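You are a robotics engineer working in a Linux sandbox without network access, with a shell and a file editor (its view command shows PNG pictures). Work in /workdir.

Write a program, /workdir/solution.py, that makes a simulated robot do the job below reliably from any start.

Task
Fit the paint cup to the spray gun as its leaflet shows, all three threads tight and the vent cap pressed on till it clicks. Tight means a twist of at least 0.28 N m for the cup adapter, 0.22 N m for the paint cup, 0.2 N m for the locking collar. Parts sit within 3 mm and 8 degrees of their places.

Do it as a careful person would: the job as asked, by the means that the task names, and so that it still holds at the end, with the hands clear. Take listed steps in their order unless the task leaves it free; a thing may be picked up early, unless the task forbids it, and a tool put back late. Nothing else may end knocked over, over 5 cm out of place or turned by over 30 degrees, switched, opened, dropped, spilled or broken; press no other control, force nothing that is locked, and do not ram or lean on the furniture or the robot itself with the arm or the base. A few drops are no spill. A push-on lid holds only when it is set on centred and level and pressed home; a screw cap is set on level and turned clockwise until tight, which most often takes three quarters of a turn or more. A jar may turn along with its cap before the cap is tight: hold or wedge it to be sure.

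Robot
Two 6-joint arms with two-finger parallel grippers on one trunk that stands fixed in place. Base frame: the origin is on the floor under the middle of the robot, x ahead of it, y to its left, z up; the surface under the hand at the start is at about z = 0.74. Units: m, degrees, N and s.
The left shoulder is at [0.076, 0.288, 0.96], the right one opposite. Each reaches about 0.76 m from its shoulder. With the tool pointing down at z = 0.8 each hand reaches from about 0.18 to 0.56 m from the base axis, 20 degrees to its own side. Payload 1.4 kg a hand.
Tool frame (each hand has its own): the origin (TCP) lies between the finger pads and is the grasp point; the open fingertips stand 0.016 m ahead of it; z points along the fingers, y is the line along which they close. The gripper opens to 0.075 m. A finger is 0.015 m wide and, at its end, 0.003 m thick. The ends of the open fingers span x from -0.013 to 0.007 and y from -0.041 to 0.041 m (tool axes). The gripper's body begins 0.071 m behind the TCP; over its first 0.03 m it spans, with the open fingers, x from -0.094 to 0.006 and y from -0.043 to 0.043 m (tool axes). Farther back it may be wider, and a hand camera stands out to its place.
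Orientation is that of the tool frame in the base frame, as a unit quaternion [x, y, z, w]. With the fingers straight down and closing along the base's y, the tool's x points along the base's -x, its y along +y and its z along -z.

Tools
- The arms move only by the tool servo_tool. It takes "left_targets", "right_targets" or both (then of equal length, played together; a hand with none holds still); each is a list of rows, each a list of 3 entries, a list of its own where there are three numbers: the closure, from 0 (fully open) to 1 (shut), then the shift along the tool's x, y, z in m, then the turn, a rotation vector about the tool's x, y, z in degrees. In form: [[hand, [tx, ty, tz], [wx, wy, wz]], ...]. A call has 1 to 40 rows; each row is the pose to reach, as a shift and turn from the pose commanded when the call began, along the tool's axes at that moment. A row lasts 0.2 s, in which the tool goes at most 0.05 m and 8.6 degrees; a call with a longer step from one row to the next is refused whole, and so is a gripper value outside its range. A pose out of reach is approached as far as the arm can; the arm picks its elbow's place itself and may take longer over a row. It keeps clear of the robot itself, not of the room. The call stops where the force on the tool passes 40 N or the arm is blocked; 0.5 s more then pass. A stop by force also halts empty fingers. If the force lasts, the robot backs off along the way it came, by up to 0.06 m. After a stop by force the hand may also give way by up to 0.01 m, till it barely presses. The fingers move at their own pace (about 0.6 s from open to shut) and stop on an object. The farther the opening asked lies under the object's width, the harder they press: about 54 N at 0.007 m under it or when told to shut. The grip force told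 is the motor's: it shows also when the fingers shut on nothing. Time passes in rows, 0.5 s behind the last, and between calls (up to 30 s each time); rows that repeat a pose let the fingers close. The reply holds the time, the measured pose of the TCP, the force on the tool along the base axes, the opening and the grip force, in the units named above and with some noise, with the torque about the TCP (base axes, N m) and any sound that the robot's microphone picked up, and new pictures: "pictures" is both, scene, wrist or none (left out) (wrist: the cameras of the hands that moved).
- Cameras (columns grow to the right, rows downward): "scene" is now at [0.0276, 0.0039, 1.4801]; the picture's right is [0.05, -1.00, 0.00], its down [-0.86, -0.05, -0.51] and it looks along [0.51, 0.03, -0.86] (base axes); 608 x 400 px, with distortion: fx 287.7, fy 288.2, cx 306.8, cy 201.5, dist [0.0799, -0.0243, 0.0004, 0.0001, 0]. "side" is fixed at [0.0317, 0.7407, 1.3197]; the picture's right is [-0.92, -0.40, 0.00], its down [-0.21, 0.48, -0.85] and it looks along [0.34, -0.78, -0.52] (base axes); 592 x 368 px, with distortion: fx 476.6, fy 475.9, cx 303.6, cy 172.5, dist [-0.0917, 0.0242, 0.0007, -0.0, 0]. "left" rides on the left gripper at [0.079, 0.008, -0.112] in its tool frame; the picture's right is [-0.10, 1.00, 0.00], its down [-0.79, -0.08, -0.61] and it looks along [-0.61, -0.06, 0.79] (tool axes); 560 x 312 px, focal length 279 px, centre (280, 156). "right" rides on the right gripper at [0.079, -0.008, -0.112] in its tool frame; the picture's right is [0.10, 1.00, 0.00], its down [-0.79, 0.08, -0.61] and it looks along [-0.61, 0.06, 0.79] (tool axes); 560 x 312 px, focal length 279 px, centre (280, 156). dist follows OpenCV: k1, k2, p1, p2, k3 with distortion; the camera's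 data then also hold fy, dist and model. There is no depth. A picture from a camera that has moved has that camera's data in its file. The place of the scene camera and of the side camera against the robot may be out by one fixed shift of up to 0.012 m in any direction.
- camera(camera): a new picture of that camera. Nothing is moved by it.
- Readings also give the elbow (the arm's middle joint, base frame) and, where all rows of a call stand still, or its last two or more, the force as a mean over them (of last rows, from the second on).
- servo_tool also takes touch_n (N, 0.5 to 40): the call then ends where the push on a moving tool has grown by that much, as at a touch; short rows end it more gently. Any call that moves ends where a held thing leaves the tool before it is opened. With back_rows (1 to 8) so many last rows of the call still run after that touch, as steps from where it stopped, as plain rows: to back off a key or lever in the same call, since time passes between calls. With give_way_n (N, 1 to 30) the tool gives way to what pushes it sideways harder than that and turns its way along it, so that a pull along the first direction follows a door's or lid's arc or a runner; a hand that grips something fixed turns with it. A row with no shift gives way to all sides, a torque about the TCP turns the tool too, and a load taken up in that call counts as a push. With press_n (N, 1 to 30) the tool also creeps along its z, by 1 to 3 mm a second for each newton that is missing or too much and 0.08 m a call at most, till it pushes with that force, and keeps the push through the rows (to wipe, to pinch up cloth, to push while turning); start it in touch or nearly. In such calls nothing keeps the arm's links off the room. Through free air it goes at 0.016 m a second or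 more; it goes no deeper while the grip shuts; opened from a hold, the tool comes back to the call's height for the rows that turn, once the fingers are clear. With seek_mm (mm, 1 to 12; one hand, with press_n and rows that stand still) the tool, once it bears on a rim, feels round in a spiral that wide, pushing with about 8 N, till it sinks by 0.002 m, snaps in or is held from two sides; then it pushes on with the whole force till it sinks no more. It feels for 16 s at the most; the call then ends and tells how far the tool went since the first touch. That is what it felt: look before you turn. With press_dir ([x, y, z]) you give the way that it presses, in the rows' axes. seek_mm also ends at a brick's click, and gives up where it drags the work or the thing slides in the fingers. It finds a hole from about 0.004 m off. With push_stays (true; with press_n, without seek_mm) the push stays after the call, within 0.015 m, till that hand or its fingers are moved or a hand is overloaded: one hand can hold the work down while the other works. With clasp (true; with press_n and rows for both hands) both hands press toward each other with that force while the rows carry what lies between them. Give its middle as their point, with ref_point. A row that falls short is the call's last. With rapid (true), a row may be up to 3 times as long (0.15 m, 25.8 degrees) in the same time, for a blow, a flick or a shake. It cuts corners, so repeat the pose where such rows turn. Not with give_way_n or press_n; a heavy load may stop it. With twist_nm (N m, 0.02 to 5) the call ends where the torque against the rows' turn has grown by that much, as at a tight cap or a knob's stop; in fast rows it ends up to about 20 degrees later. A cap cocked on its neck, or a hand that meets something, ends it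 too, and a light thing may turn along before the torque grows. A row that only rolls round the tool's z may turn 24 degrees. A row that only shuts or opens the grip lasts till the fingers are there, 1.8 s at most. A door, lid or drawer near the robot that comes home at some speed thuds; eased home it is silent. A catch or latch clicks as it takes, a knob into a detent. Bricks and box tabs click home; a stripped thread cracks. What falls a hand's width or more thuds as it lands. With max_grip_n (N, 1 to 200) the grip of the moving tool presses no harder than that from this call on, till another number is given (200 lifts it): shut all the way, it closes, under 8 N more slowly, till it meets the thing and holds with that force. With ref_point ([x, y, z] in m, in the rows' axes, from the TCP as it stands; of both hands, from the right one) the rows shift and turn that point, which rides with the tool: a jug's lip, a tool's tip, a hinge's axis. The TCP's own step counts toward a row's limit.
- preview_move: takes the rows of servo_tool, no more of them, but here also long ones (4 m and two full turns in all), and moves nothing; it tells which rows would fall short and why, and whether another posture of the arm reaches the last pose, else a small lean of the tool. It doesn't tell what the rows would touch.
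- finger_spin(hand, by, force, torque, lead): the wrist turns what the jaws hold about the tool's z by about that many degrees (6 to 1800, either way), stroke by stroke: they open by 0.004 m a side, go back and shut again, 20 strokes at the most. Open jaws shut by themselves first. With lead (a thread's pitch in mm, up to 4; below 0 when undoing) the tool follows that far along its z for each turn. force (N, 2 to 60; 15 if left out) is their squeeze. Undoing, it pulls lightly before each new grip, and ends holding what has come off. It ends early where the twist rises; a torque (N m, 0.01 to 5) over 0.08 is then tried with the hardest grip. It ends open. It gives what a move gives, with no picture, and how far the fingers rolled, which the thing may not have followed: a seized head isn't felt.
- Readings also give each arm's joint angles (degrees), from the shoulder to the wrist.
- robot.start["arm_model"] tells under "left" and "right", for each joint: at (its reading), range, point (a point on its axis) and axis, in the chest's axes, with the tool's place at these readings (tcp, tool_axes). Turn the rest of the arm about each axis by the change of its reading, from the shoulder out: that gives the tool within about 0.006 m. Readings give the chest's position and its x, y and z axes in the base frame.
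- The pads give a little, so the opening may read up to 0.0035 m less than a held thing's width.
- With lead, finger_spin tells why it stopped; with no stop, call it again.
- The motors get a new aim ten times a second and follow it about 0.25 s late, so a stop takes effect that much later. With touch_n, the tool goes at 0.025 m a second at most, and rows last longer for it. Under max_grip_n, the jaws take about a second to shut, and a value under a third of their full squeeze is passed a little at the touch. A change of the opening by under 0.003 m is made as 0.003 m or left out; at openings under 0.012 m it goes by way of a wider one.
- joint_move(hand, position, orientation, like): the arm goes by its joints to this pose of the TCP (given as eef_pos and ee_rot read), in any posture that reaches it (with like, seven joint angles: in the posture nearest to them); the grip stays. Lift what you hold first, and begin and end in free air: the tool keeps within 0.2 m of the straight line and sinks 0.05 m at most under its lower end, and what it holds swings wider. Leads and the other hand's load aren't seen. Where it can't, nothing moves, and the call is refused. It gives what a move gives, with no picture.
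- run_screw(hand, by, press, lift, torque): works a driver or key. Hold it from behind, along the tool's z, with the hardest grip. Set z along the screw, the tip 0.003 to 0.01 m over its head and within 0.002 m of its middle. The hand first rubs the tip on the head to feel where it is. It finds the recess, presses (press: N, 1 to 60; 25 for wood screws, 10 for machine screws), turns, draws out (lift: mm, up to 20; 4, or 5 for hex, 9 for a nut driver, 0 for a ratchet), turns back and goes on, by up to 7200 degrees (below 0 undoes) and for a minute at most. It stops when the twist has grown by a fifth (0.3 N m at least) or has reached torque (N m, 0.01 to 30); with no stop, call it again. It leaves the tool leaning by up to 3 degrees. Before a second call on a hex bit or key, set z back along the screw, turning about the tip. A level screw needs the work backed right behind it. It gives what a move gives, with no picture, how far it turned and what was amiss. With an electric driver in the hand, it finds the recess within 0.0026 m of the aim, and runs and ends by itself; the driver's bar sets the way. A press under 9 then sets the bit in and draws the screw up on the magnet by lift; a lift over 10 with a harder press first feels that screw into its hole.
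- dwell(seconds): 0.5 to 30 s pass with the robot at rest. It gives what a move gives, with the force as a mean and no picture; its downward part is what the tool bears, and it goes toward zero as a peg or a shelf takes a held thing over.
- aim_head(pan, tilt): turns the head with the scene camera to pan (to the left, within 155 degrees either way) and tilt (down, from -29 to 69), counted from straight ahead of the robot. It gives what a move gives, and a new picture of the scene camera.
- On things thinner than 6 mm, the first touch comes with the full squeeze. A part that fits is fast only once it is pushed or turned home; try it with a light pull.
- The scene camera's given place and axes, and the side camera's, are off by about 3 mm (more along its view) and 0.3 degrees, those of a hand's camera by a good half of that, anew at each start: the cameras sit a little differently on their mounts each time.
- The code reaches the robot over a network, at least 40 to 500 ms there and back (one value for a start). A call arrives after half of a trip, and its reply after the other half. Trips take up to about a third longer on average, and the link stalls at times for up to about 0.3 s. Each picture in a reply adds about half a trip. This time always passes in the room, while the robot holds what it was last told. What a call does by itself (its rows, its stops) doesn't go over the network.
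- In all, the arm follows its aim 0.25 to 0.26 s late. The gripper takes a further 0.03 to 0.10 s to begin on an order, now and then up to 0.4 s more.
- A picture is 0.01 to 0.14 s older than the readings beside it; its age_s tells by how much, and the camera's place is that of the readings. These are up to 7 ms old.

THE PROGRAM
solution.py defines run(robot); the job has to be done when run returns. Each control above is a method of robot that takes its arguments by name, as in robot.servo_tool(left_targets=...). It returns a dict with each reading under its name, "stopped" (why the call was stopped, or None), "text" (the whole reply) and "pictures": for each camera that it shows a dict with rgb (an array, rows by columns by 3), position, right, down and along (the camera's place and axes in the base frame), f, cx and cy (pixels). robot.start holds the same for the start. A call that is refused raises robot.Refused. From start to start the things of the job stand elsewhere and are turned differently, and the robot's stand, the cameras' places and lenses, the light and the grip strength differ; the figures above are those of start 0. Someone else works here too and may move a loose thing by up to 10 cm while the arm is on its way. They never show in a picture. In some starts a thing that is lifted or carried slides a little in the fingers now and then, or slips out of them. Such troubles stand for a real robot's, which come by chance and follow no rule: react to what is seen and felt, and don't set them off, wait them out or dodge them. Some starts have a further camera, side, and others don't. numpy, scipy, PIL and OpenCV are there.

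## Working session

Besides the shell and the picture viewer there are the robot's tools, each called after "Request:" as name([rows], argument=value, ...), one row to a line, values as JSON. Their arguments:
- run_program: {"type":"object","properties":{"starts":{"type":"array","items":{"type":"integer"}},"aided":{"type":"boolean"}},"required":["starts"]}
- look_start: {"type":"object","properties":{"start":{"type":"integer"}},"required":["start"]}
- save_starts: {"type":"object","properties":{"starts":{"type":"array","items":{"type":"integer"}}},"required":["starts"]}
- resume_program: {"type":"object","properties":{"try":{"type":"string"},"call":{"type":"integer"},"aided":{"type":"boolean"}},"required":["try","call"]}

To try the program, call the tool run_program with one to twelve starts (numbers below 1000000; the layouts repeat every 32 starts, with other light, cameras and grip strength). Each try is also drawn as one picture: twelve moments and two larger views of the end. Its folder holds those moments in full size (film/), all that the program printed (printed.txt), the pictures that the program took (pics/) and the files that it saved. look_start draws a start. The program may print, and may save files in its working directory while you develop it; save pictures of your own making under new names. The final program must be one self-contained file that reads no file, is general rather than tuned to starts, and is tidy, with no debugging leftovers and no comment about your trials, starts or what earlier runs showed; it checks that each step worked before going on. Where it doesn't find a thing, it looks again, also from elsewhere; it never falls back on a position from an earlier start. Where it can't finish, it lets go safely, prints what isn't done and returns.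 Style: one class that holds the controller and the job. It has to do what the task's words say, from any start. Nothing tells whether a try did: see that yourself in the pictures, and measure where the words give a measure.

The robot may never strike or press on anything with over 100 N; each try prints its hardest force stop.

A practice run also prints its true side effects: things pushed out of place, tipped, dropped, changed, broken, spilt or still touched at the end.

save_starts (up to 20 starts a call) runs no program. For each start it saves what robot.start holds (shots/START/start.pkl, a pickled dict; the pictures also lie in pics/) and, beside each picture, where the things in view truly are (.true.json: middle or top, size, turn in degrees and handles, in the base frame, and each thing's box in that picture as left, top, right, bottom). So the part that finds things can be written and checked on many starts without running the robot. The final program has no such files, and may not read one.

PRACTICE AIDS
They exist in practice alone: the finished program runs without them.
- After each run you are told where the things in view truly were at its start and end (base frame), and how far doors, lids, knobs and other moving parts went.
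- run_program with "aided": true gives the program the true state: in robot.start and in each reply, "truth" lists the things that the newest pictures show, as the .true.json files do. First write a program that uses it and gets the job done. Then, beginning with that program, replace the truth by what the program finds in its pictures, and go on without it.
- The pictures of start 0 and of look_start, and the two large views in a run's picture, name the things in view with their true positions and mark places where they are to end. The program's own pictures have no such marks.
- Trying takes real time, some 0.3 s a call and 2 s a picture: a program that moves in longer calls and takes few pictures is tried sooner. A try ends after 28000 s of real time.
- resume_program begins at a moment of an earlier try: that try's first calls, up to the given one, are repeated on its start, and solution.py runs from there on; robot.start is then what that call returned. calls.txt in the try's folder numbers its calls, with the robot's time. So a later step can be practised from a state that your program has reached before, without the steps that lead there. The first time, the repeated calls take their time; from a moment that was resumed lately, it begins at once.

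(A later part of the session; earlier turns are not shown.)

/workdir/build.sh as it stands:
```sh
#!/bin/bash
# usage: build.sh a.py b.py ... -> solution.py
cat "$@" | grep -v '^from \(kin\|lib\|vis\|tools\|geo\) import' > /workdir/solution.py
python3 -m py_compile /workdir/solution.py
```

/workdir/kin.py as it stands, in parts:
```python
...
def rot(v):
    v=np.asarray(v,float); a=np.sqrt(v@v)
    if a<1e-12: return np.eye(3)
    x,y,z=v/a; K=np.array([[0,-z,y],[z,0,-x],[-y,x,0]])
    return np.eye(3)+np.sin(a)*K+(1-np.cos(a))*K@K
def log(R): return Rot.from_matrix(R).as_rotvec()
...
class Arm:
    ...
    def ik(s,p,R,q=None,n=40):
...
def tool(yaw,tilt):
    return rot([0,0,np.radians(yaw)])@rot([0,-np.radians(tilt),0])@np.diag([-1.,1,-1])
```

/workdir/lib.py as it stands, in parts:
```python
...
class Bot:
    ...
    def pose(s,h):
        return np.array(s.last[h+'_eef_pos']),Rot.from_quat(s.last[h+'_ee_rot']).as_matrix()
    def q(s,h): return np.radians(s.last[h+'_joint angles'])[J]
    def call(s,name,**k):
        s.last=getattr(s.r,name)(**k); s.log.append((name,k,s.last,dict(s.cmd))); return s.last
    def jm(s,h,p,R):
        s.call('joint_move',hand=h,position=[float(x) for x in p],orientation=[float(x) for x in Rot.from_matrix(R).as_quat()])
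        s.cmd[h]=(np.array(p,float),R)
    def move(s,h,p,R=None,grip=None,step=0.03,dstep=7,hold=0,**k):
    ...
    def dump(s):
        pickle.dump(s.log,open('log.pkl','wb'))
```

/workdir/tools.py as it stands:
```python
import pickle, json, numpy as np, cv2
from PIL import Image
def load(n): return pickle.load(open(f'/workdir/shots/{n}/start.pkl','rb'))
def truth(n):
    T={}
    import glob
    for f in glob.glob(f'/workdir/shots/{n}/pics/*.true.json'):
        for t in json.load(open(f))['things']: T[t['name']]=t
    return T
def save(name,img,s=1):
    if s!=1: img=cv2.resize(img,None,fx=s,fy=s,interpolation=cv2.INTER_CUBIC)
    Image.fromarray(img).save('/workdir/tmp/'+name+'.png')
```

Request:
run_program(starts=[4], aided=true)

```text
start 4: the program ran to its end; ended at 70 s after 47 calls; force stops 0; side effects: none; picture: runs/004_start4/film.png
truly, at the start (base frame, m): sealing ring middle [0.463, 0.169, 0.753], turned -56.0 degrees; plug filter middle [0.289, 0.086, 0.761], turned 178.0 degrees; cup liner middle [0.337, 0.351, 0.771], turned 131.0 degrees; paint strainer middle [0.499, -0.193, 0.757], turned -7.0 degrees; cup lid middle [0.33, -0.093, 0.763], turned 57.0 degrees; cup adapter middle [0.395, 0.147, 0.762], turned 95.0 degrees; paint cup middle [0.251, 0.025, 0.78], turned -136.0 degrees; locking collar middle [0.496, -0.101, 0.767], turned -81.0 degrees; vent cap middle [0.46, -0.274, 0.756], turned 125.0 degrees; spray gun middle [0.397, 0.036, 0.817], turned -90.0 degrees; gun parts board middle [0.377, 0.053, 0.791], turned -90.0 degrees; spray gun leaflet middle [0.661, 0.047, 0.873], turned -91.0 degrees
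truly, at the end (base frame, m): sealing ring middle [0.463, 0.169, 0.753], turned -56.0 degrees; plug filter middle [0.289, 0.086, 0.761], turned 178.0 degrees; cup liner middle [0.337, 0.351, 0.771], turned 131.0 degrees; paint strainer middle [0.499, -0.193, 0.757], turned -7.0 degrees; cup lid middle [0.33, -0.093, 0.763], turned 57.0 degrees; cup adapter middle [0.395, 0.147, 0.762], turned 95.0 degrees; paint cup middle [0.251, 0.025, 0.78], turned -136.0 degrees; locking collar middle [0.496, -0.101, 0.767], turned -81.0 degrees; vent cap middle [0.46, -0.274, 0.756], turned 125.0 degrees; spray gun middle [0.397, 0.036, 0.817], turned -90.0 degrees; gun parts board middle [0.377, 0.053, 0.791], turned -90.0 degrees
(40, 30) t 7.0 p [397.8  62.  918.6] lag [0.8 1.  1.6] rlag [-0.1 -0.3 -0.2] F [0.0, 0.5, 1.5] T [-0.03, 0.01, -0.01] w 0.0751 0.1
(40, 10) t 11.6 p [398.1  61.5 920.8] lag [1.1 0.5 3.8] rlag [-0.3 -0.4 -0. ] F [-0.8, 0.2, -0.3] T [0.01, 0.01, -0.04] w 0.0751 0.0
(0, 30) t 16.1 p [396.1  62.2 920.4] lag [-0.9  1.2  3.4] rlag [-0.4 -0.1  0. ] F [1.0, -1.4, 0.5] T [-0.02, 0.01, 0.0] w 0.0751 0.1
(70, 30) t 20.8 p [397.   59.7 920.9] lag [ 0.  -1.3  3.9] rlag [-0.3 -0.3  0.1] F [0.4, 0.0, -0.1] T [0.01, 0.02, 0.01] w 0.0751 0.0
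(30, 55) t 25.5 p [397.9  60.3 909.1] lag [ 0.9 -0.7  2.1] rlag [ 0.   0.1 -0.1] F [0.9, 0.2, 0.3] T [0.01, -0.01, 0.01] w 0.0751 0.0
(0, 50) t 29.9 p [361.7  35.2 880.9] lag [-0.3 -0.8  3.9] rlag [ 0.1 -0.1 -0.3] F [-0.6, -0.3, 0.7] T [-0.01, 0.03, -0.01] w 0.0751 0.0
(0, 50) t 34.4 p [352.7  35.3 839.1] lag [ 0.7 -0.7  2.1] rlag [-0.3 -0.1  0.1] F [-0.1, -0.1, 0.7] T [0.03, 0.02, 0.02] w 0.0751 0.0
refused left 0 0 it found no way there; nothing moved
(40, 30) t 42.0 p [396.3  62.7 920. ] lag [-0.7  1.7  3. ] rlag [ 0.5 -0.1  0.2] F [0.1, 0.9, 0.3] T [-0.01, 0.03, -0.03] w 0.0751 0.0
refused right 40 10 it found no way there; nothing moved
(0, 30) t 46.9 p [396.4  60.9 914.9] lag [-0.6 -0.1 -2.1] rlag [-0.3  0.1  0.2] F [1.3, 1.9, 0.2] T [-0.03, 0.0, 0.0] w 0.0751 0.1
(70, 30) t 51.5 p [397.2  62.1 920.6] lag [0.2 1.1 3.6] rlag [ 0.1 -0.2 -0. ] F [0.7, 0.7, 0.1] T [0.02, -0.01, -0.03] w 0.0751 0.0
(30, 55) t 56.2 p [397.6  61.4 909.7] lag [0.6 0.4 2.7] rlag [ 0.  -0.2 -0.1] F [0.0, 0.3, 0.4] T [-0.02, 0.01, -0.02] w 0.0751 0.1
(0, 50) t 60.6 p [362.7  36.9 878.8] lag [0.7 0.9 1.8] rlag [ 0.  -0.1 -0.1] F [0.3, 0.8, 0.4] T [-0.04, 0.04, 0.02] w 0.0751 0.0
(0, 50) t 65.1 p [352.4  38.3 839.8] lag [0.4 2.3 2.8] rlag [0.1 0.1 0. ] F [0.1, 0.6, -0.4] T [0.01, 0.0, -0.02] w 0.0751 0.0
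refused right 0 0 it found no way there; nothing moved
```

Request:
save_starts(starts=[32,34,39,1005,2042])

```text
shots/32: start.pkl, pics/000_scene.true.json, pics/000_right.true.json, pics/000_left.true.json, pics/000_side.true.json
shots/34: start.pkl, pics/000_scene.true.json, pics/000_right.true.json, pics/000_left.true.json, pics/000_side.true.json
shots/39: start.pkl, pics/000_scene.true.json, pics/000_right.true.json, pics/000_left.true.json, pics/000_side.true.json
shots/1005: start.pkl, pics/000_scene.true.json, pics/000_right.true.json, pics/000_left.true.json, pics/000_side.true.json
shots/2042: start.pkl, pics/000_scene.true.json, pics/000_right.true.json, pics/000_left.true.json, pics/000_side.true.json
```

```bash
cd /workdir; python3 -c "
from tools import *
for a,b in ((0,32),(2,34),(7,39),(1005%32,1005),(2042%32,2042)):
    A,B=truth(a),truth(b)
    print(a,b,list(load(b)['pictures']),load(b)['pictures']['left']['f'],load(b)['pictures']['scene']['f'],load(b)['pictures']['scene']['position'])
    for k in A:
        if k in B and (A[k]['centre']!=B[k]['centre'] or A[k].get('tilt')!=B[k].get('tilt')): print('   ',k,A[k]['centre'],B[k]['centre'],A[k].get('tilt'),B[k].get('tilt'))
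import glob
fs=sorted(glob.glob('runs/004_start4/pics/*t.png'))[2:]
print(fs)
ims=[np.array(Image.open(f).convert('RGB'))[::-1,::-1] for f in fs[:12]]
save('m',np.vstack([np.hstack(ims[i:i+3]) for i in range(0,12,3)]).copy(),1.15)
"
```

```text
0 32 ['scene', 'right', 'left', 'side'] 279.4 256.0 [ 0.0292 -0.0058  1.4819]
2 34 ['scene', 'right', 'left', 'side'] 279.4 310.5 [0.0295 0.0067 1.4823]
7 39 ['scene', 'right', 'left', 'side'] 279.4 244.5 [0.0236 0.0175 1.4783]
13 1005 ['scene', 'right', 'left', 'side'] 279.4 247.3 [0.0161 0.0273 1.4749]
26 2042 ['scene', 'right', 'left', 'side'] 279.4 306.5 [0.0202 0.0133 1.4747]
['runs/004_start4/pics/005_left.png', 'runs/004_start4/pics/009_left.png', 'runs/004_start4/pics/013_left.png', 'runs/004_start4/pics/016_left.png', 'runs/004_start4/pics/020_left.png', 'runs/004_start4/pics/024_left.png', 'runs/004_start4/pics/028_left.png', 'runs/004_start4/pics/034_right.png', 'runs/004_start4/pics/039_right.png', 'runs/004_start4/pics/043_right.png', 'runs/004_start4/pics/046_right.png', 'runs/004_start4/pics/050_right.png', 'runs/004_start4/pics/054_right.png']
```

View /workdir/tmp/m.png

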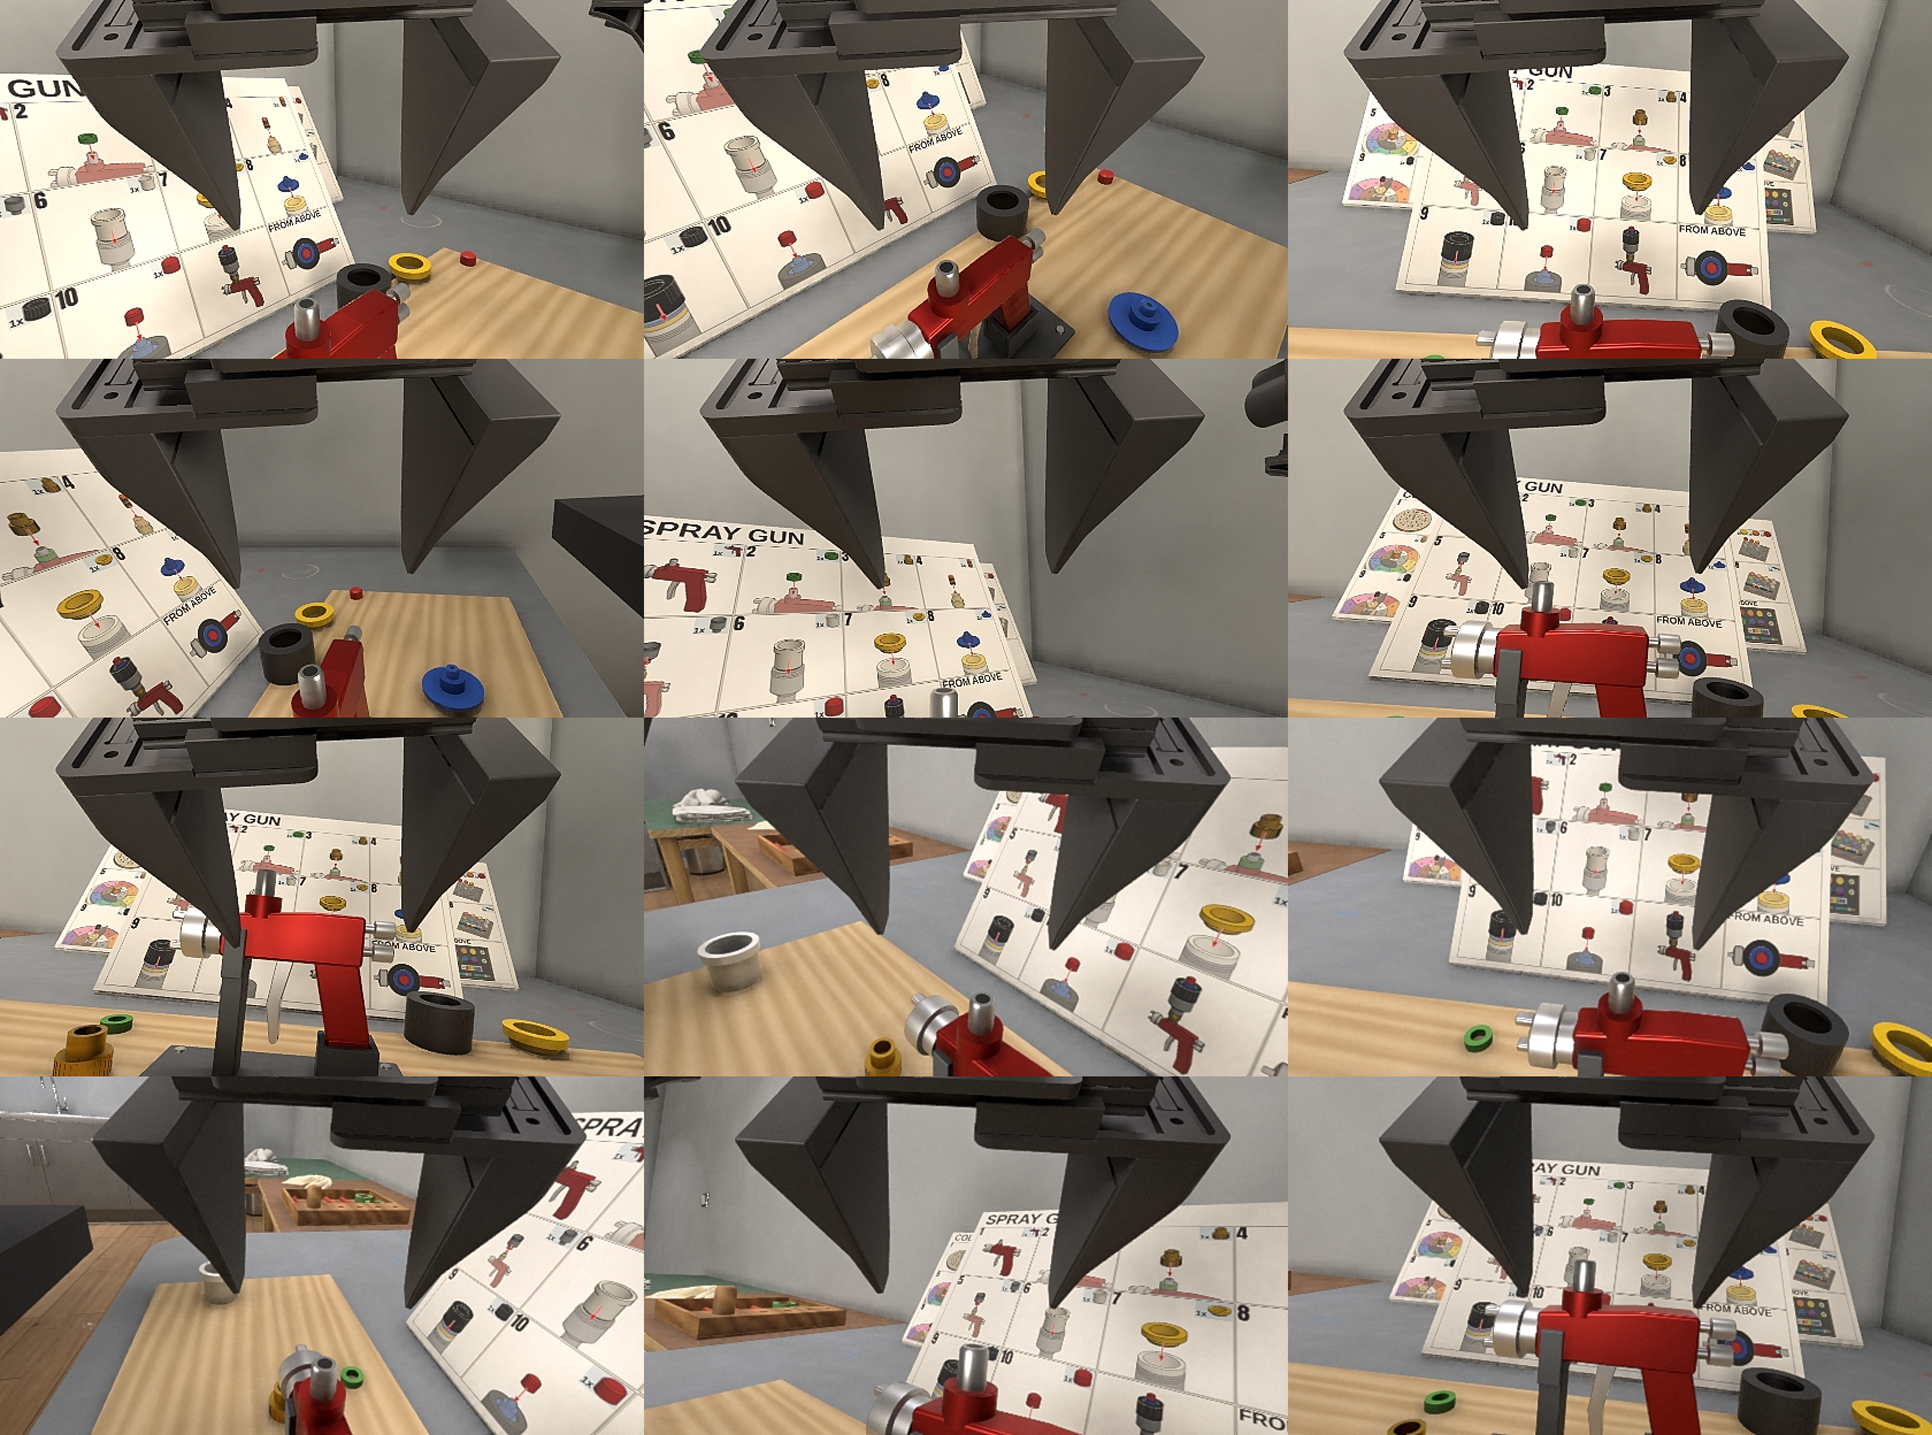

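```bash
cd /workdir; cat > ex2.py <<'E'
from lib import *
def run(robot):
    b=Bot(robot)
    T=b.truth()
    g=np.array(T['spray gun']['centre'])
    b.jm('left',[0.25,0.45,1.0],tool(0,10)); b.jm('right',[0.25,-0.45,1.0],tool(0,10))
    b.call('camera',camera='scene')
    rng=np.random.default_rng(1)
    for h,sg in (('left',1),('right',-1)):
        n=0; prev=None
        while n<36:
            p=np.array([rng.uniform(0.22,g[0]+0.1),sg*rng.uniform(-0.05,0.35),rng.uniform(0.86,1.0)])
            if np.hypot(*(p-g)[:2])<0.2 and p[2]<0.94: continue
            yaw=np.degrees(np.arctan2(0.0-p[1],0.7-p[0]))+rng.uniform(-35,35); tilt=rng.uniform(-10,35)
            R=tool(yaw,tilt)@rot([0,0,np.radians(rng.uniform(-20,20))])
            q,e=b.arm[h].ik(p,R)
            if e>1e-4 or np.min(np.minimum(q-b.arm[h].rng[:,0],b.arm[h].rng[:,1]-q))<0.1 or q[2]<0.4: continue
            try:
                b.jm(h,p,R)
            except robot.Refused as e: print('refused',p,yaw,tilt); continue
            b.move(h,p,pictures='wrist'); n+=1
        b.jm(h,[0.25,0.45*sg,1.0],tool(0,10))
    b.dump()
E
./build.sh kin.py lib.py ex2.py
```

```text
(no output)
```

Request:
run_program(starts=[4,31,33], aided=true)

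```text
start 4: the program ran to its end; ended at 224 s after 149 calls; force stops 0; side effects: none; picture: runs/006_start4/film.png
truly, at the start (base frame, m): sealing ring middle [0.463, 0.169, 0.753], turned -56.0 degrees; plug filter middle [0.289, 0.086, 0.761], turned 178.0 degrees; cup liner middle [0.337, 0.351, 0.771], turned 131.0 degrees; paint strainer middle [0.499, -0.193, 0.757], turned -7.0 degrees; cup lid middle [0.33, -0.093, 0.763], turned 57.0 degrees; cup adapter middle [0.395, 0.147, 0.762], turned 95.0 degrees; paint cup middle [0.251, 0.025, 0.78], turned -136.0 degrees; locking collar middle [0.496, -0.101, 0.767], turned -81.0 degrees; vent cap middle [0.46, -0.274, 0.756], turned 125.0 degrees; spray gun middle [0.397, 0.036, 0.817], turned -90.0 degrees; gun parts board middle [0.377, 0.053, 0.791], turned -90.0 degrees; spray gun leaflet middle [0.661, 0.047, 0.873], turned -91.0 degrees
truly, at the end (base frame, m): sealing ring middle [0.463, 0.169, 0.753], turned -56.0 degrees; plug filter middle [0.289, 0.086, 0.761], turned 178.0 degrees; cup liner middle [0.337, 0.351, 0.771], turned 131.0 degrees; paint strainer middle [0.499, -0.193, 0.757], turned -7.0 degrees; cup lid middle [0.33, -0.093, 0.763], turned 57.0 degrees; cup adapter middle [0.395, 0.147, 0.762], turned 95.0 degrees; paint cup middle [0.251, 0.025, 0.78], turned -136.0 degrees; locking collar middle [0.496, -0.101, 0.767], turned -81.0 degrees; vent cap middle [0.46, -0.274, 0.756], turned 125.0 degrees

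start 31: the program ran to its end; ended at 166 s after 149 calls; force stops 0; side effects: none; picture: runs/006_start31/film.png
truly, at the start (base frame, m): sealing ring middle [0.404, -0.059, 0.753], turned 110.0 degrees; plug filter middle [0.27, 0.397, 0.761], turned -17.0 degrees; cup liner middle [0.422, 0.23, 0.771], turned 73.0 degrees; paint strainer middle [0.278, -0.024, 0.757], turned -7.0 degrees; cup lid middle [0.342, -0.264, 0.763], turned -147.0 degrees; cup adapter middle [0.355, -0.067, 0.762], turned -101.0 degrees; paint cup middle [0.489, 0.076, 0.78], turned 131.0 degrees; locking collar middle [0.284, 0.145, 0.767], turned -8.0 degrees; vent cap middle [0.478, -0.022, 0.756], turned 162.0 degrees; spray gun middle [0.397, 0.036, 0.817], turned -90.0 degrees; gun parts board middle [0.377, 0.053, 0.791], turned -90.0 degrees; spray gun leaflet middle [0.65, 0.07, 0.873], turned -93.0 degrees
truly, at the end (base frame, m): sealing ring middle [0.404, -0.059, 0.753], turned 110.0 degrees; plug filter middle [0.27, 0.397, 0.761], turned -17.0 degrees; cup liner middle [0.422, 0.23, 0.771], turned 73.0 degrees; paint strainer middle [0.278, -0.024, 0.757], turned -7.0 degrees; cup lid middle [0.342, -0.264, 0.763], turned -147.0 degrees; cup adapter middle [0.355, -0.067, 0.762], turned -101.0 degrees; paint cup middle [0.489, 0.076, 0.78], turned 131.0 degrees; locking collar middle [0.284, 0.145, 0.767], turned -8.0 degrees; vent cap middle [0.478, -0.022, 0.756], turned 162.0 degrees

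start 33: the program ran to its end; ended at 189 s after 149 calls; force stops 1, the hardest at 40 N; side effects: none; picture: runs/006_start33/film.png
truly, at the start (base frame, m): sealing ring middle [0.263, 0.432, 0.753], turned 138.0 degrees; plug filter middle [0.359, 0.331, 0.761], turned 92.0 degrees; cup liner middle [0.263, 0.188, 0.771], turned -17.0 degrees; paint strainer middle [0.199, 0.045, 0.757], turned -104.0 degrees; cup lid middle [0.456, -0.005, 0.763], turned -117.0 degrees; cup adapter middle [0.452, 0.252, 0.762], turned -100.0 degrees; paint cup middle [0.42, 0.095, 0.78], turned 102.0 degrees; locking collar middle [0.224, -0.17, 0.767], turned 104.0 degrees; vent cap middle [0.225, -0.101, 0.756], turned 51.0 degrees; spray gun middle [0.347, 0.086, 0.817], turned -90.0 degrees; gun parts board middle [0.327, 0.103, 0.791], turned -90.0 degrees; spray gun leaflet middle [0.616, 0.115, 0.873], turned -92.0 degrees
truly, at the end (base frame, m): sealing ring middle [0.263, 0.432, 0.753], turned 138.0 degrees; plug filter middle [0.359, 0.331, 0.761], turned 92.0 degrees; cup liner middle [0.263, 0.188, 0.771], turned -17.0 degrees; paint strainer middle [0.199, 0.045, 0.757], turned -104.0 degrees; cup lid middle [0.456, -0.005, 0.763], turned -117.0 degrees; cup adapter middle [0.452, 0.252, 0.762], turned -100.0 degrees; paint cup middle [0.42, 0.095, 0.78], turned 102.0 degrees; locking collar middle [0.224, -0.17, 0.767], turned 104.0 degrees; vent cap middle [0.225, -0.101, 0.756], turned 51.0 degrees; spray gun middle [0.347, 0.086, 0.817], turned -90.0 degrees; gun parts board middle [0.327, 0.103, 0.791], turned -90.0 degrees
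```

```bash
ls /workdir/runs; df -h /workdir
```

```text
003_start0
004_start4
006_start31
006_start33
006_start4
Filesystem      Size  Used Avail Use% Mounted on
/dev/vda        252G  1.7G   80G   3% /
```

```bash
cd /workdir; cat > ba.py <<'E'
import sys,pickle,numpy as np,cv2
from kin import *
from tools import *
import scipy.sparse as sp, scipy.sparse.linalg as sla
def views(run):
    L=pickle.load(open(f'/workdir/runs/{run}/log.pkl','rb')); V=[]
    for i,(n,k,r,cmd) in enumerate(L):
        for c,p in r.get('pictures',{}).items():
            if c in('left','right'):
                V.append(dict(h=c,rgb=p['rgb'],t=np.array(p['position']),R=Rot.from_matrix(np.c_[p['right'],p['down'],p['along']]).as_matrix(),q=np.radians(r[c+'_joint angles'])[J],p=np.array(r[c+'_eef_pos']),Rt=Rot.from_quat(r[c+'_ee_rot']).as_matrix(),i=i,r=r))
    return V
F=279.4; C=np.array([279.5,155.5])
def mask(V,h):
    A=np.array([cv2.cvtColor(v['rgb'],cv2.COLOR_RGB2GRAY) for v in V if v['h']==h])
    m=(np.percentile(A,85,axis=0)<115).astype(np.uint8)
    return 255*(1-cv2.dilate(m,np.ones((7,7))))
def tracks(V):
    sift=cv2.SIFT_create(contrastThreshold=0.02,enable_precise_upscale=True); M={h:mask(V,h) for h in('left','right')}
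    for v in V:
        k,d=sift.detectAndCompute(cv2.cvtColor(v['rgb'],cv2.COLOR_RGB2GRAY),M[v['h']])
        v['kp']=np.array([x.pt for x in k]); d=np.sqrt(d/d.sum(1,keepdims=True)); v['d']=d
    par={}
    def find(a):
        while par.setdefault(a,a)!=a: par[a]=par[par[a]]; a=par[a]
        return a
    K=np.array([[F,0,C[0]],[0,F,C[1]],[0,0,1]])
    for a in range(len(V)):
        for b in range(a):
            A,B=V[a],V[b]
            if np.linalg.norm(A['t']-B['t'])>0.3: continue
            S=A['d']@B['d'].T; j=S.argmax(1); i=np.arange(len(j)); s2=np.partition(S,-2,axis=1)[:,-2]
            ok=(S.argmax(0)[j]==i)&(np.sqrt(2-2*S[i,j].clip(0,1))<0.75*np.sqrt(2-2*s2.clip(0,1)))
            i,j=i[ok],j[ok]
            if len(i)<15: continue
            E,m=cv2.findEssentialMat(A['kp'][i],B['kp'][j],K,cv2.RANSAC,0.999,0.7)
            if E is None or m.sum()<15: continue
            R1,R2,t=cv2.decomposeEssentialMat(E[:3]); Rp=B['R'].T@A['R']
            if min(np.linalg.norm(log(R1@Rp.T)),np.linalg.norm(log(R2@Rp.T)))>0.25: continue
            for x,y in zip(i[m[:,0]>0],j[m[:,0]>0]): par[find((a,x))]=find((b,y))
    G={}
    for k in list(par): G.setdefault(find(k),[]).append(k)
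    return [g for g in G.values() if len(g)>=4 and len({a for a,_ in g})==len(g)]
def skew(v):
    K=np.zeros(v.shape[:-1]+(3,3)); K[...,0,1]=-v[...,2];K[...,0,2]=v[...,1];K[...,1,0]=v[...,2];K[...,1,2]=-v[...,0];K[...,2,0]=-v[...,1];K[...,2,1]=v[...,0]; return K
def solve(V,G):
    ci=np.array([a for g in G for a,_ in g]); pi=np.array([n for n,g in enumerate(G) for _ in g]); uv=np.array([V[a]['kp'][x] for g in G for a,x in g])
    R=np.array([v['R'] for v in V]); t=np.array([v['t'] for v in V]); R0=R.copy(); t0=t.copy()
    d=np.einsum('nij,nj->ni',R[ci],np.c_[(uv-C)/F,np.ones(len(uv))]); d/=np.linalg.norm(d,axis=1)[:,None]
    P=np.eye(3)-d[:,:,None]*d[:,None,:]+0.003*np.eye(3); A=np.zeros((len(G),3,3)); B=np.zeros((len(G),3))
    np.add.at(A,pi,P); np.add.at(B,pi,np.einsum('nij,nj->ni',P,t[ci]+0.4*d)); X=np.linalg.solve(A,B[...,None])[...,0]
    nc=len(V)
    for it in range(40):
        w=X[pi]-t[ci]; c=np.einsum('nji,nj->ni',R[ci],w); z=c[:,2].clip(0.05)
        r=F*c[:,:2]/z[:,None]+C-uv; s=max(0.5,20*0.7**it); e=np.linalg.norm(r,axis=1); W=1/np.sqrt(1+(e/s)**2)/s
        D=np.zeros((len(z),2,3)); D[:,0,0]=D[:,1,1]=F/z; D[:,:,2]=-F*c[:,:2]/z[:,None]**2
        JX=D@R[ci].transpose(0,2,1)*W[:,None,None]; Jc=np.concatenate([-JX,JX@skew(w)],2)
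        rows=np.repeat(np.arange(2*len(z)),9); cols=np.repeat(np.c_[6*ci[:,None]+np.arange(6),6*nc+3*pi[:,None]+np.arange(3)],2,axis=0).ravel()
        Jm=sp.csr_matrix((np.concatenate([Jc,JX],2).ravel(),(rows,cols)),shape=(2*len(z),6*nc+3*len(G)))
        pw=np.r_[np.tile([1/0.015]*3+[1/0.07]*3,nc),np.full(3*len(G),2.)]**2
        pr=np.r_[np.c_[t-t0,log(R@R0.transpose(0,2,1))].ravel(),np.zeros(3*len(G))]
        H=(Jm.T@Jm+sp.diags(pw)).tocsr(); g=Jm.T@(r*W[:,None]).ravel()+pw*pr
        Hxx=np.zeros((len(G),3,3)); np.add.at(Hxx,pi,JX.transpose(0,2,1)@JX); Hi=sp.bsr_matrix((np.linalg.inv(Hxx+4*np.eye(3)),np.arange(len(G)),np.arange(len(G)+1))).tocsr()
        Hcx=H[:6*nc,6*nc:]; S=H[:6*nc,:6*nc].toarray()-(Hcx@Hi@Hcx.T).toarray()
        dc=-np.linalg.solve(S,g[:6*nc]-Hcx@(Hi@g[6*nc:])); dx=-Hi@(g[6*nc:]+Hcx.T@dc)
        dc=dc.reshape(-1,6); t=t+dc[:,:3]; R=Rot.from_rotvec(dc[:,3:]).as_matrix()@R; X=X+dx.reshape(-1,3)
    print('median err',np.median(e),'inl',(e<1).mean(),len(e))
    for i,v in enumerate(V): v['Rb']=R[i]; v['tb']=t[i]; v['n']=((ci==i)&(e<1)).sum()
    return X
if __name__=='__main__':
    run=sys.argv[1]; V=views(run); G=tracks(V); X=solve(V,G)
    np.set_printoptions(precision=1,suppress=True,linewidth=200)
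    for v in V:
        del v['d']
    pickle.dump((V,X),open(f'tmp/ba_{run}.pkl','wb'))
    if len(sys.argv)>2:
      for v in V: print(v['h'],v['n'],np.degrees(v['q']),(v['tb']-v['t'])*1000,np.degrees(log(v['Rt'].T@v['Rb']@v['R'].T@v['Rt'])))
E
time python3 ba.py 006_start4 1; python3 ba.py 006_start31 & python3 ba.py 006_start33; wait
```

```text
median err 0.27485994624753013 inl 0.8269394714407502 7038
left 17 [ -4.8  16.  107.5  52.   88.3 -14.8] [ 3.   7.1 -2.9] [-1.7 -5.4 -2. ]
left 76 [  9.2 -34.8 140.3  51.6  77.6 -20.3] [ 5.8  6.7 11.3] [-1.2 -4.9 -0.8]
left 69 [50.3 11.2 94.7 64.2 95.3  7.5] [-11.8  -8.9  -0.8] [ 2.9 -5.  -3. ]
left 89 [ 47.   35.8  62.2  73.9 105.9  49. ] [-10.4 -13.4  -2.7] [ 5.5 -2.  -3.8]
left 29 [ 41.3 -19.  133.3  46.9  87.4 -21.9] [-4.5  0.6  7.4] [ 0.7 -5.7 -2. ]
left 92 [38.  28.9 66.5 72.7 96.2 17.9] [ -6.1 -11.3  -4.6] [ 3.4 -4.5 -2.8]
left 36 [  9.6  -4.2 114.6  71.   90.5 -14.3] [ 2.4  5.6 -3.2] [-1.2 -5.5 -2.1]
left 156 [ 62.7  24.   75.2  80.8 119.2  91. ] [-12.7 -15.    9.9] [ 5.6  2.6 -5.3]
left 161 [ 61.1  29.2  74.2  72.8 117.4  90.8] [-14.7 -14.3  10.6] [ 5.6  2.6 -5. ]
left 51 [ 17.9   4.4 102.5  76.1  88.9  25.2] [ 3.   0.4 -2. ] [ 2.7 -4.6 -1.9]
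left 32 [ 23.7  29.5  74.9  59.3  78.2 -51.5] [-5.  -5.5 -0.8] [-3.2 -3.4 -1.4]
left 58 [ -5.1  23.9  81.6  66.5  67.  -60. ] [6.7 5.2 5.3] [-4.1 -1.7  0.2]
left 72 [ 27.6 -20.1 136.2  44.9  95.9  20.6] [1.3 0.  7.9] [ 3.7 -4.4 -2.9]
left 75 [ 12.8  29.6  66.3  72.3  81.3 -25.2] [ 2.4 -4.2 -4.4] [-1.7 -4.7 -1.2]
left 51 [45.1 14.5 93.7 75.2 86.3 57.1] [-9.4 -6.3  0.4] [ 5.2 -1.7 -1.9]
left 72 [  4.   12.2  94.3  66.6  82.7 -41.5] [4.  2.9 1. ] [-3.5 -3.9 -1.2]
left 116 [ 47.8  10.6 101.4  58.7 113.2  56.2] [ -6.5 -10.7   6.2] [ 5.8 -1.  -4.7]
left 109 [15.1 23.5 72.5 71.3 89.  10.7] [ 4.4 -5.1 -3.9] [ 1.7 -5.1 -1.9]
left 63 [  5.2   6.7 114.7  44.9  87.1   0.6] [4.4 3.  0.3] [ 0.4 -5.4 -1.6]
left 74 [26.9 27.9 65.4 65.6 94.3 10.6] [  0.8 -10.2  -2.4] [ 2.5 -4.8 -2.7]
left 76 [ 40.  -13.1 118.7  40.5  92.   -7. ] [-4.2 -8.2  8.3] [ 1.7 -5.5 -3.2]
left 38 [ -7.    9.6 111.7  50.4  84.7 -21.9] [5.8 7.5 0.4] [-2.4 -5.  -1.2]
left 82 [31.5 40.9 48.7 65.6 99.8 15.8] [ -3.8 -13.   -4.1] [ 3.2 -4.4 -3.3]
left 26 [ 12.3   7.5 124.5  42.6  87.6 -23.9] [-2.6  4.5 -2. ] [-1.8 -5.2 -1.7]
left 85 [  7.8 -11.6 123.8  44.9  88.9  -6.6] [6.7 2.8 5.3] [ 0.2 -5.5 -1.7]
left 57 [ -2.7 -13.3 137.1  41.1  60.2 -63.4] [ 3.7  9.7 13.8] [-3.7 -1.4  1. ]
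left 31 [ 25.2  37.1  61.8  81.6  90.7 -45.9] [-7.3 -3.7 -7.8] [-3.2 -4.1 -2.2]
left 79 [40.4 34.6 56.4 77.  92.8 27.6] [ -7.1 -12.   -3.4] [ 4.  -3.6 -2.7]
left 123 [ 33.3   7.9  95.   58.6 107.3  33.5] [ 0.7 -9.7  3.5] [ 4.6 -3.4 -3.9]
left 10 [ -0.6  33.4  86.2  59.3  84.2 -63.6] [-1.9  8.2 -1.9] [-5.  -2.5 -1.5]
left 166 [ 52.7  21.   83.1  68.3 105.2  82.1] [ -9.7 -11.6   9.9] [ 5.9  1.6 -3.9]
left 17 [  8.9  39.   66.4  70.8  83.4 -59.9] [-1.4  0.  -3.1] [-4.4 -2.5 -1.5]
left 94 [  2.6  17.   84.2  60.8  79.4 -16.4] [8.2 0.7 1.2] [-1.1 -4.8 -0.7]
left 140 [ 70.6  15.5  84.   76.3 122.1  88.3] [-15.8 -15.5  14.1] [ 5.6  2.8 -5.8]
left 45 [31.2 19.5 90.5 63.5 97.6 30.7] [-4.  -7.6 -3.4] [ 3.9 -4.  -2.9]
left 0 [  1.7   2.4 132.5  50.4  95.6 -50.6] [0. 0. 0.] [-0.  0. -0.]
right 90 [ 22.7   3.8 101.8  71.5  90.3  27.9] [5.5 2.6 2.9] [-1.4  2.5  1.1]
right 42 [ 12.1 -11.1 132.1  50.1  80.4 -55.6] [-3.   5.6 -3.8] [-2.  -0.7  1.3]
right 52 [ 39.7  -2.5 121.9  48.5  92.6  -6.5] [1.7 6.4 0.2] [-2.6  0.6  1.4]
right 153 [ 42.1  36.5  59.5  55.1 103.6  29.9] [10.3  1.8  0.7] [-0.7  2.6  1.6]
right 59 [ 38.3   3.7 113.5  56.1  91.9  19.6] [3.8 6.6 3.7] [-2.1  2.   1.1]
right 201 [ 50.9  17.8  81.1  58.4 106.3  28.6] [9.2 4.7 5. ] [-1.3  2.4  1.5]
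right 87 [  4.2  35.   53.3  80.9  85.5 -29.8] [  3.   -4.3 -10.1] [-2.1  1.1  1.5]
right 36 [ 21.2  10.  108.1  56.   84.3 -51.1] [ 1.1  3.9 -4.3] [-2.5 -0.5  1.4]
right 49 [ -1.2  -1.1 102.3  77.4  88.  -42.6] [-0.2  2.7 -5.5] [-2.4  0.3  1. ]
right 120 [ 40.6  12.9  85.5  69.8 103.3  30.1] [7.8 4.2 3.5] [-1.5  2.6  1.1]
right 140 [ 62.1  -0.1 101.7  56.  108.7  20.7] [6.8 7.7 7.7] [-1.9  1.8  1.7]
right 153 [  2.   -9.8 121.8  45.   72.1 -48.3] [-1.9  3.7 -4. ] [-1.5  0.4  1.8]
right 46 [ 47.9   0.3 126.6  38.8  97.6  14.9] [1.4 7.9 5. ] [-2.3  1.6  1.4]
right 61 [ 16.1  11.4 107.   40.3  70.7 -51.9] [-1.3  2.1 -6.9] [-1.4 -0.3  2. ]
right 34 [  3.1  -7.1 133.4  51.5  86.6 -56.4] [-4.   4.6 -5.8] [-2.4 -0.6  1.1]
right 59 [ -5.    5.3 127.4  26.9  80.5 -28.5] [-5.2  4.2 -5.6] [-1.5  1.3  1.4]
right 116 [-21.5  -7.8 132.2  46.4  58.  -63.1] [-7.1  5.9 -4.6] [-0.9  0.2  1.9]
right 93 [ 7.8 12.7 91.8 58.1 84.8 -3.5] [ 2.7  0.1 -3.6] [-1.4  1.9  1.4]
right 70 [45.3  7.6 99.5 73.3 86.9 63.4] [9.6 6.8 9.4] [-0.7  3.1  1.1]
right 148 [32.8 16.2 84.3 67.1 99.1 47.5] [8.  2.9 2.9] [-0.4  3.   1.1]
right 38 [ -2.1  31.4  85.9  57.2  70.4 -77.9] [ -5.1  -0.4 -14.7] [-1.5 -0.9  1.6]
right 53 [54.  14.9 90.9 73.6 93.5 71.2] [10.7  6.7 10.7] [-0.6  3.4  1. ]
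right 118 [ 41.9   7.7 100.6  55.7 104.   42.2] [6.4 5.2 5. ] [-0.8  2.9  1.2]
right 64 [  7.2  31.8  76.7  62.   83.4 -21.8] [ 0.5 -1.5 -9.3] [-2.   1.2  1.6]
right 93 [ 43.   -4.7 118.8  51.7  98.8  31.2] [4.2 6.4 6. ] [-1.6  2.4  1.4]
right 95 [ 15.3  -6.1 127.7  37.5  81.  -36.7] [-1.7  5.1 -1.9] [-1.9  0.5  1.7]
right 23 [  6.8   2.1 100.8  80.2  97.3 -54.4] [ 1.6  0.9 -8. ] [-2.7 -0.8  0.5]
right 102 [ -4.4  29.8  70.4  72.2  69.1 -66.6] [ -1.4  -2.  -13.2] [-1.7 -0.4  1.7]
right 100 [ -5.7 -35.5 133.4  56.1  81.9 -24.1] [-2.6  6.7  2.3] [-1.1  1.5  1.4]
right 174 [ -6.  -12.  132.5  36.1  67.8 -51.7] [-5.3  5.1 -4.8] [-1.2  0.4  1.8]
right 143 [24.  22.6 78.7 64.  91.4  0.9] [ 5.5  1.4 -3.3] [-2.   1.8  1.3]
right 65 [ -6.   31.8  69.9  79.2  67.1 -79.2] [ -2.7  -2.5 -14.3] [-1.4 -1.   1.7]
right 104 [ 50.6  25.7  78.9  68.3 103.3  77.5] [9.8 6.3 6.8] [0.5 3.3 1.1]
right 74 [ -1.1  25.1  70.7  77.8  79.4 -78.1] [ -0.2  -3.5 -14.2] [-1.9 -1.   1.4]
right 88 [ 24.1  -7.6 111.7  60.   94.7  18.5] [3.7 4.5 3.4] [-1.3  2.4  1.3]
right 110 [24.4  5.6 99.4 62.8 94.   1. ] [ 4.1  2.6 -0.6] [-2.   1.7  1.4]
median err 0.29020122510281776 inl 0.7993655828707376 5044
median err 0.3030535862809863 inl 0.8362077763037045 9799
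real	0m22.260s
user	0m39.830s
sys	0m0.986s
```

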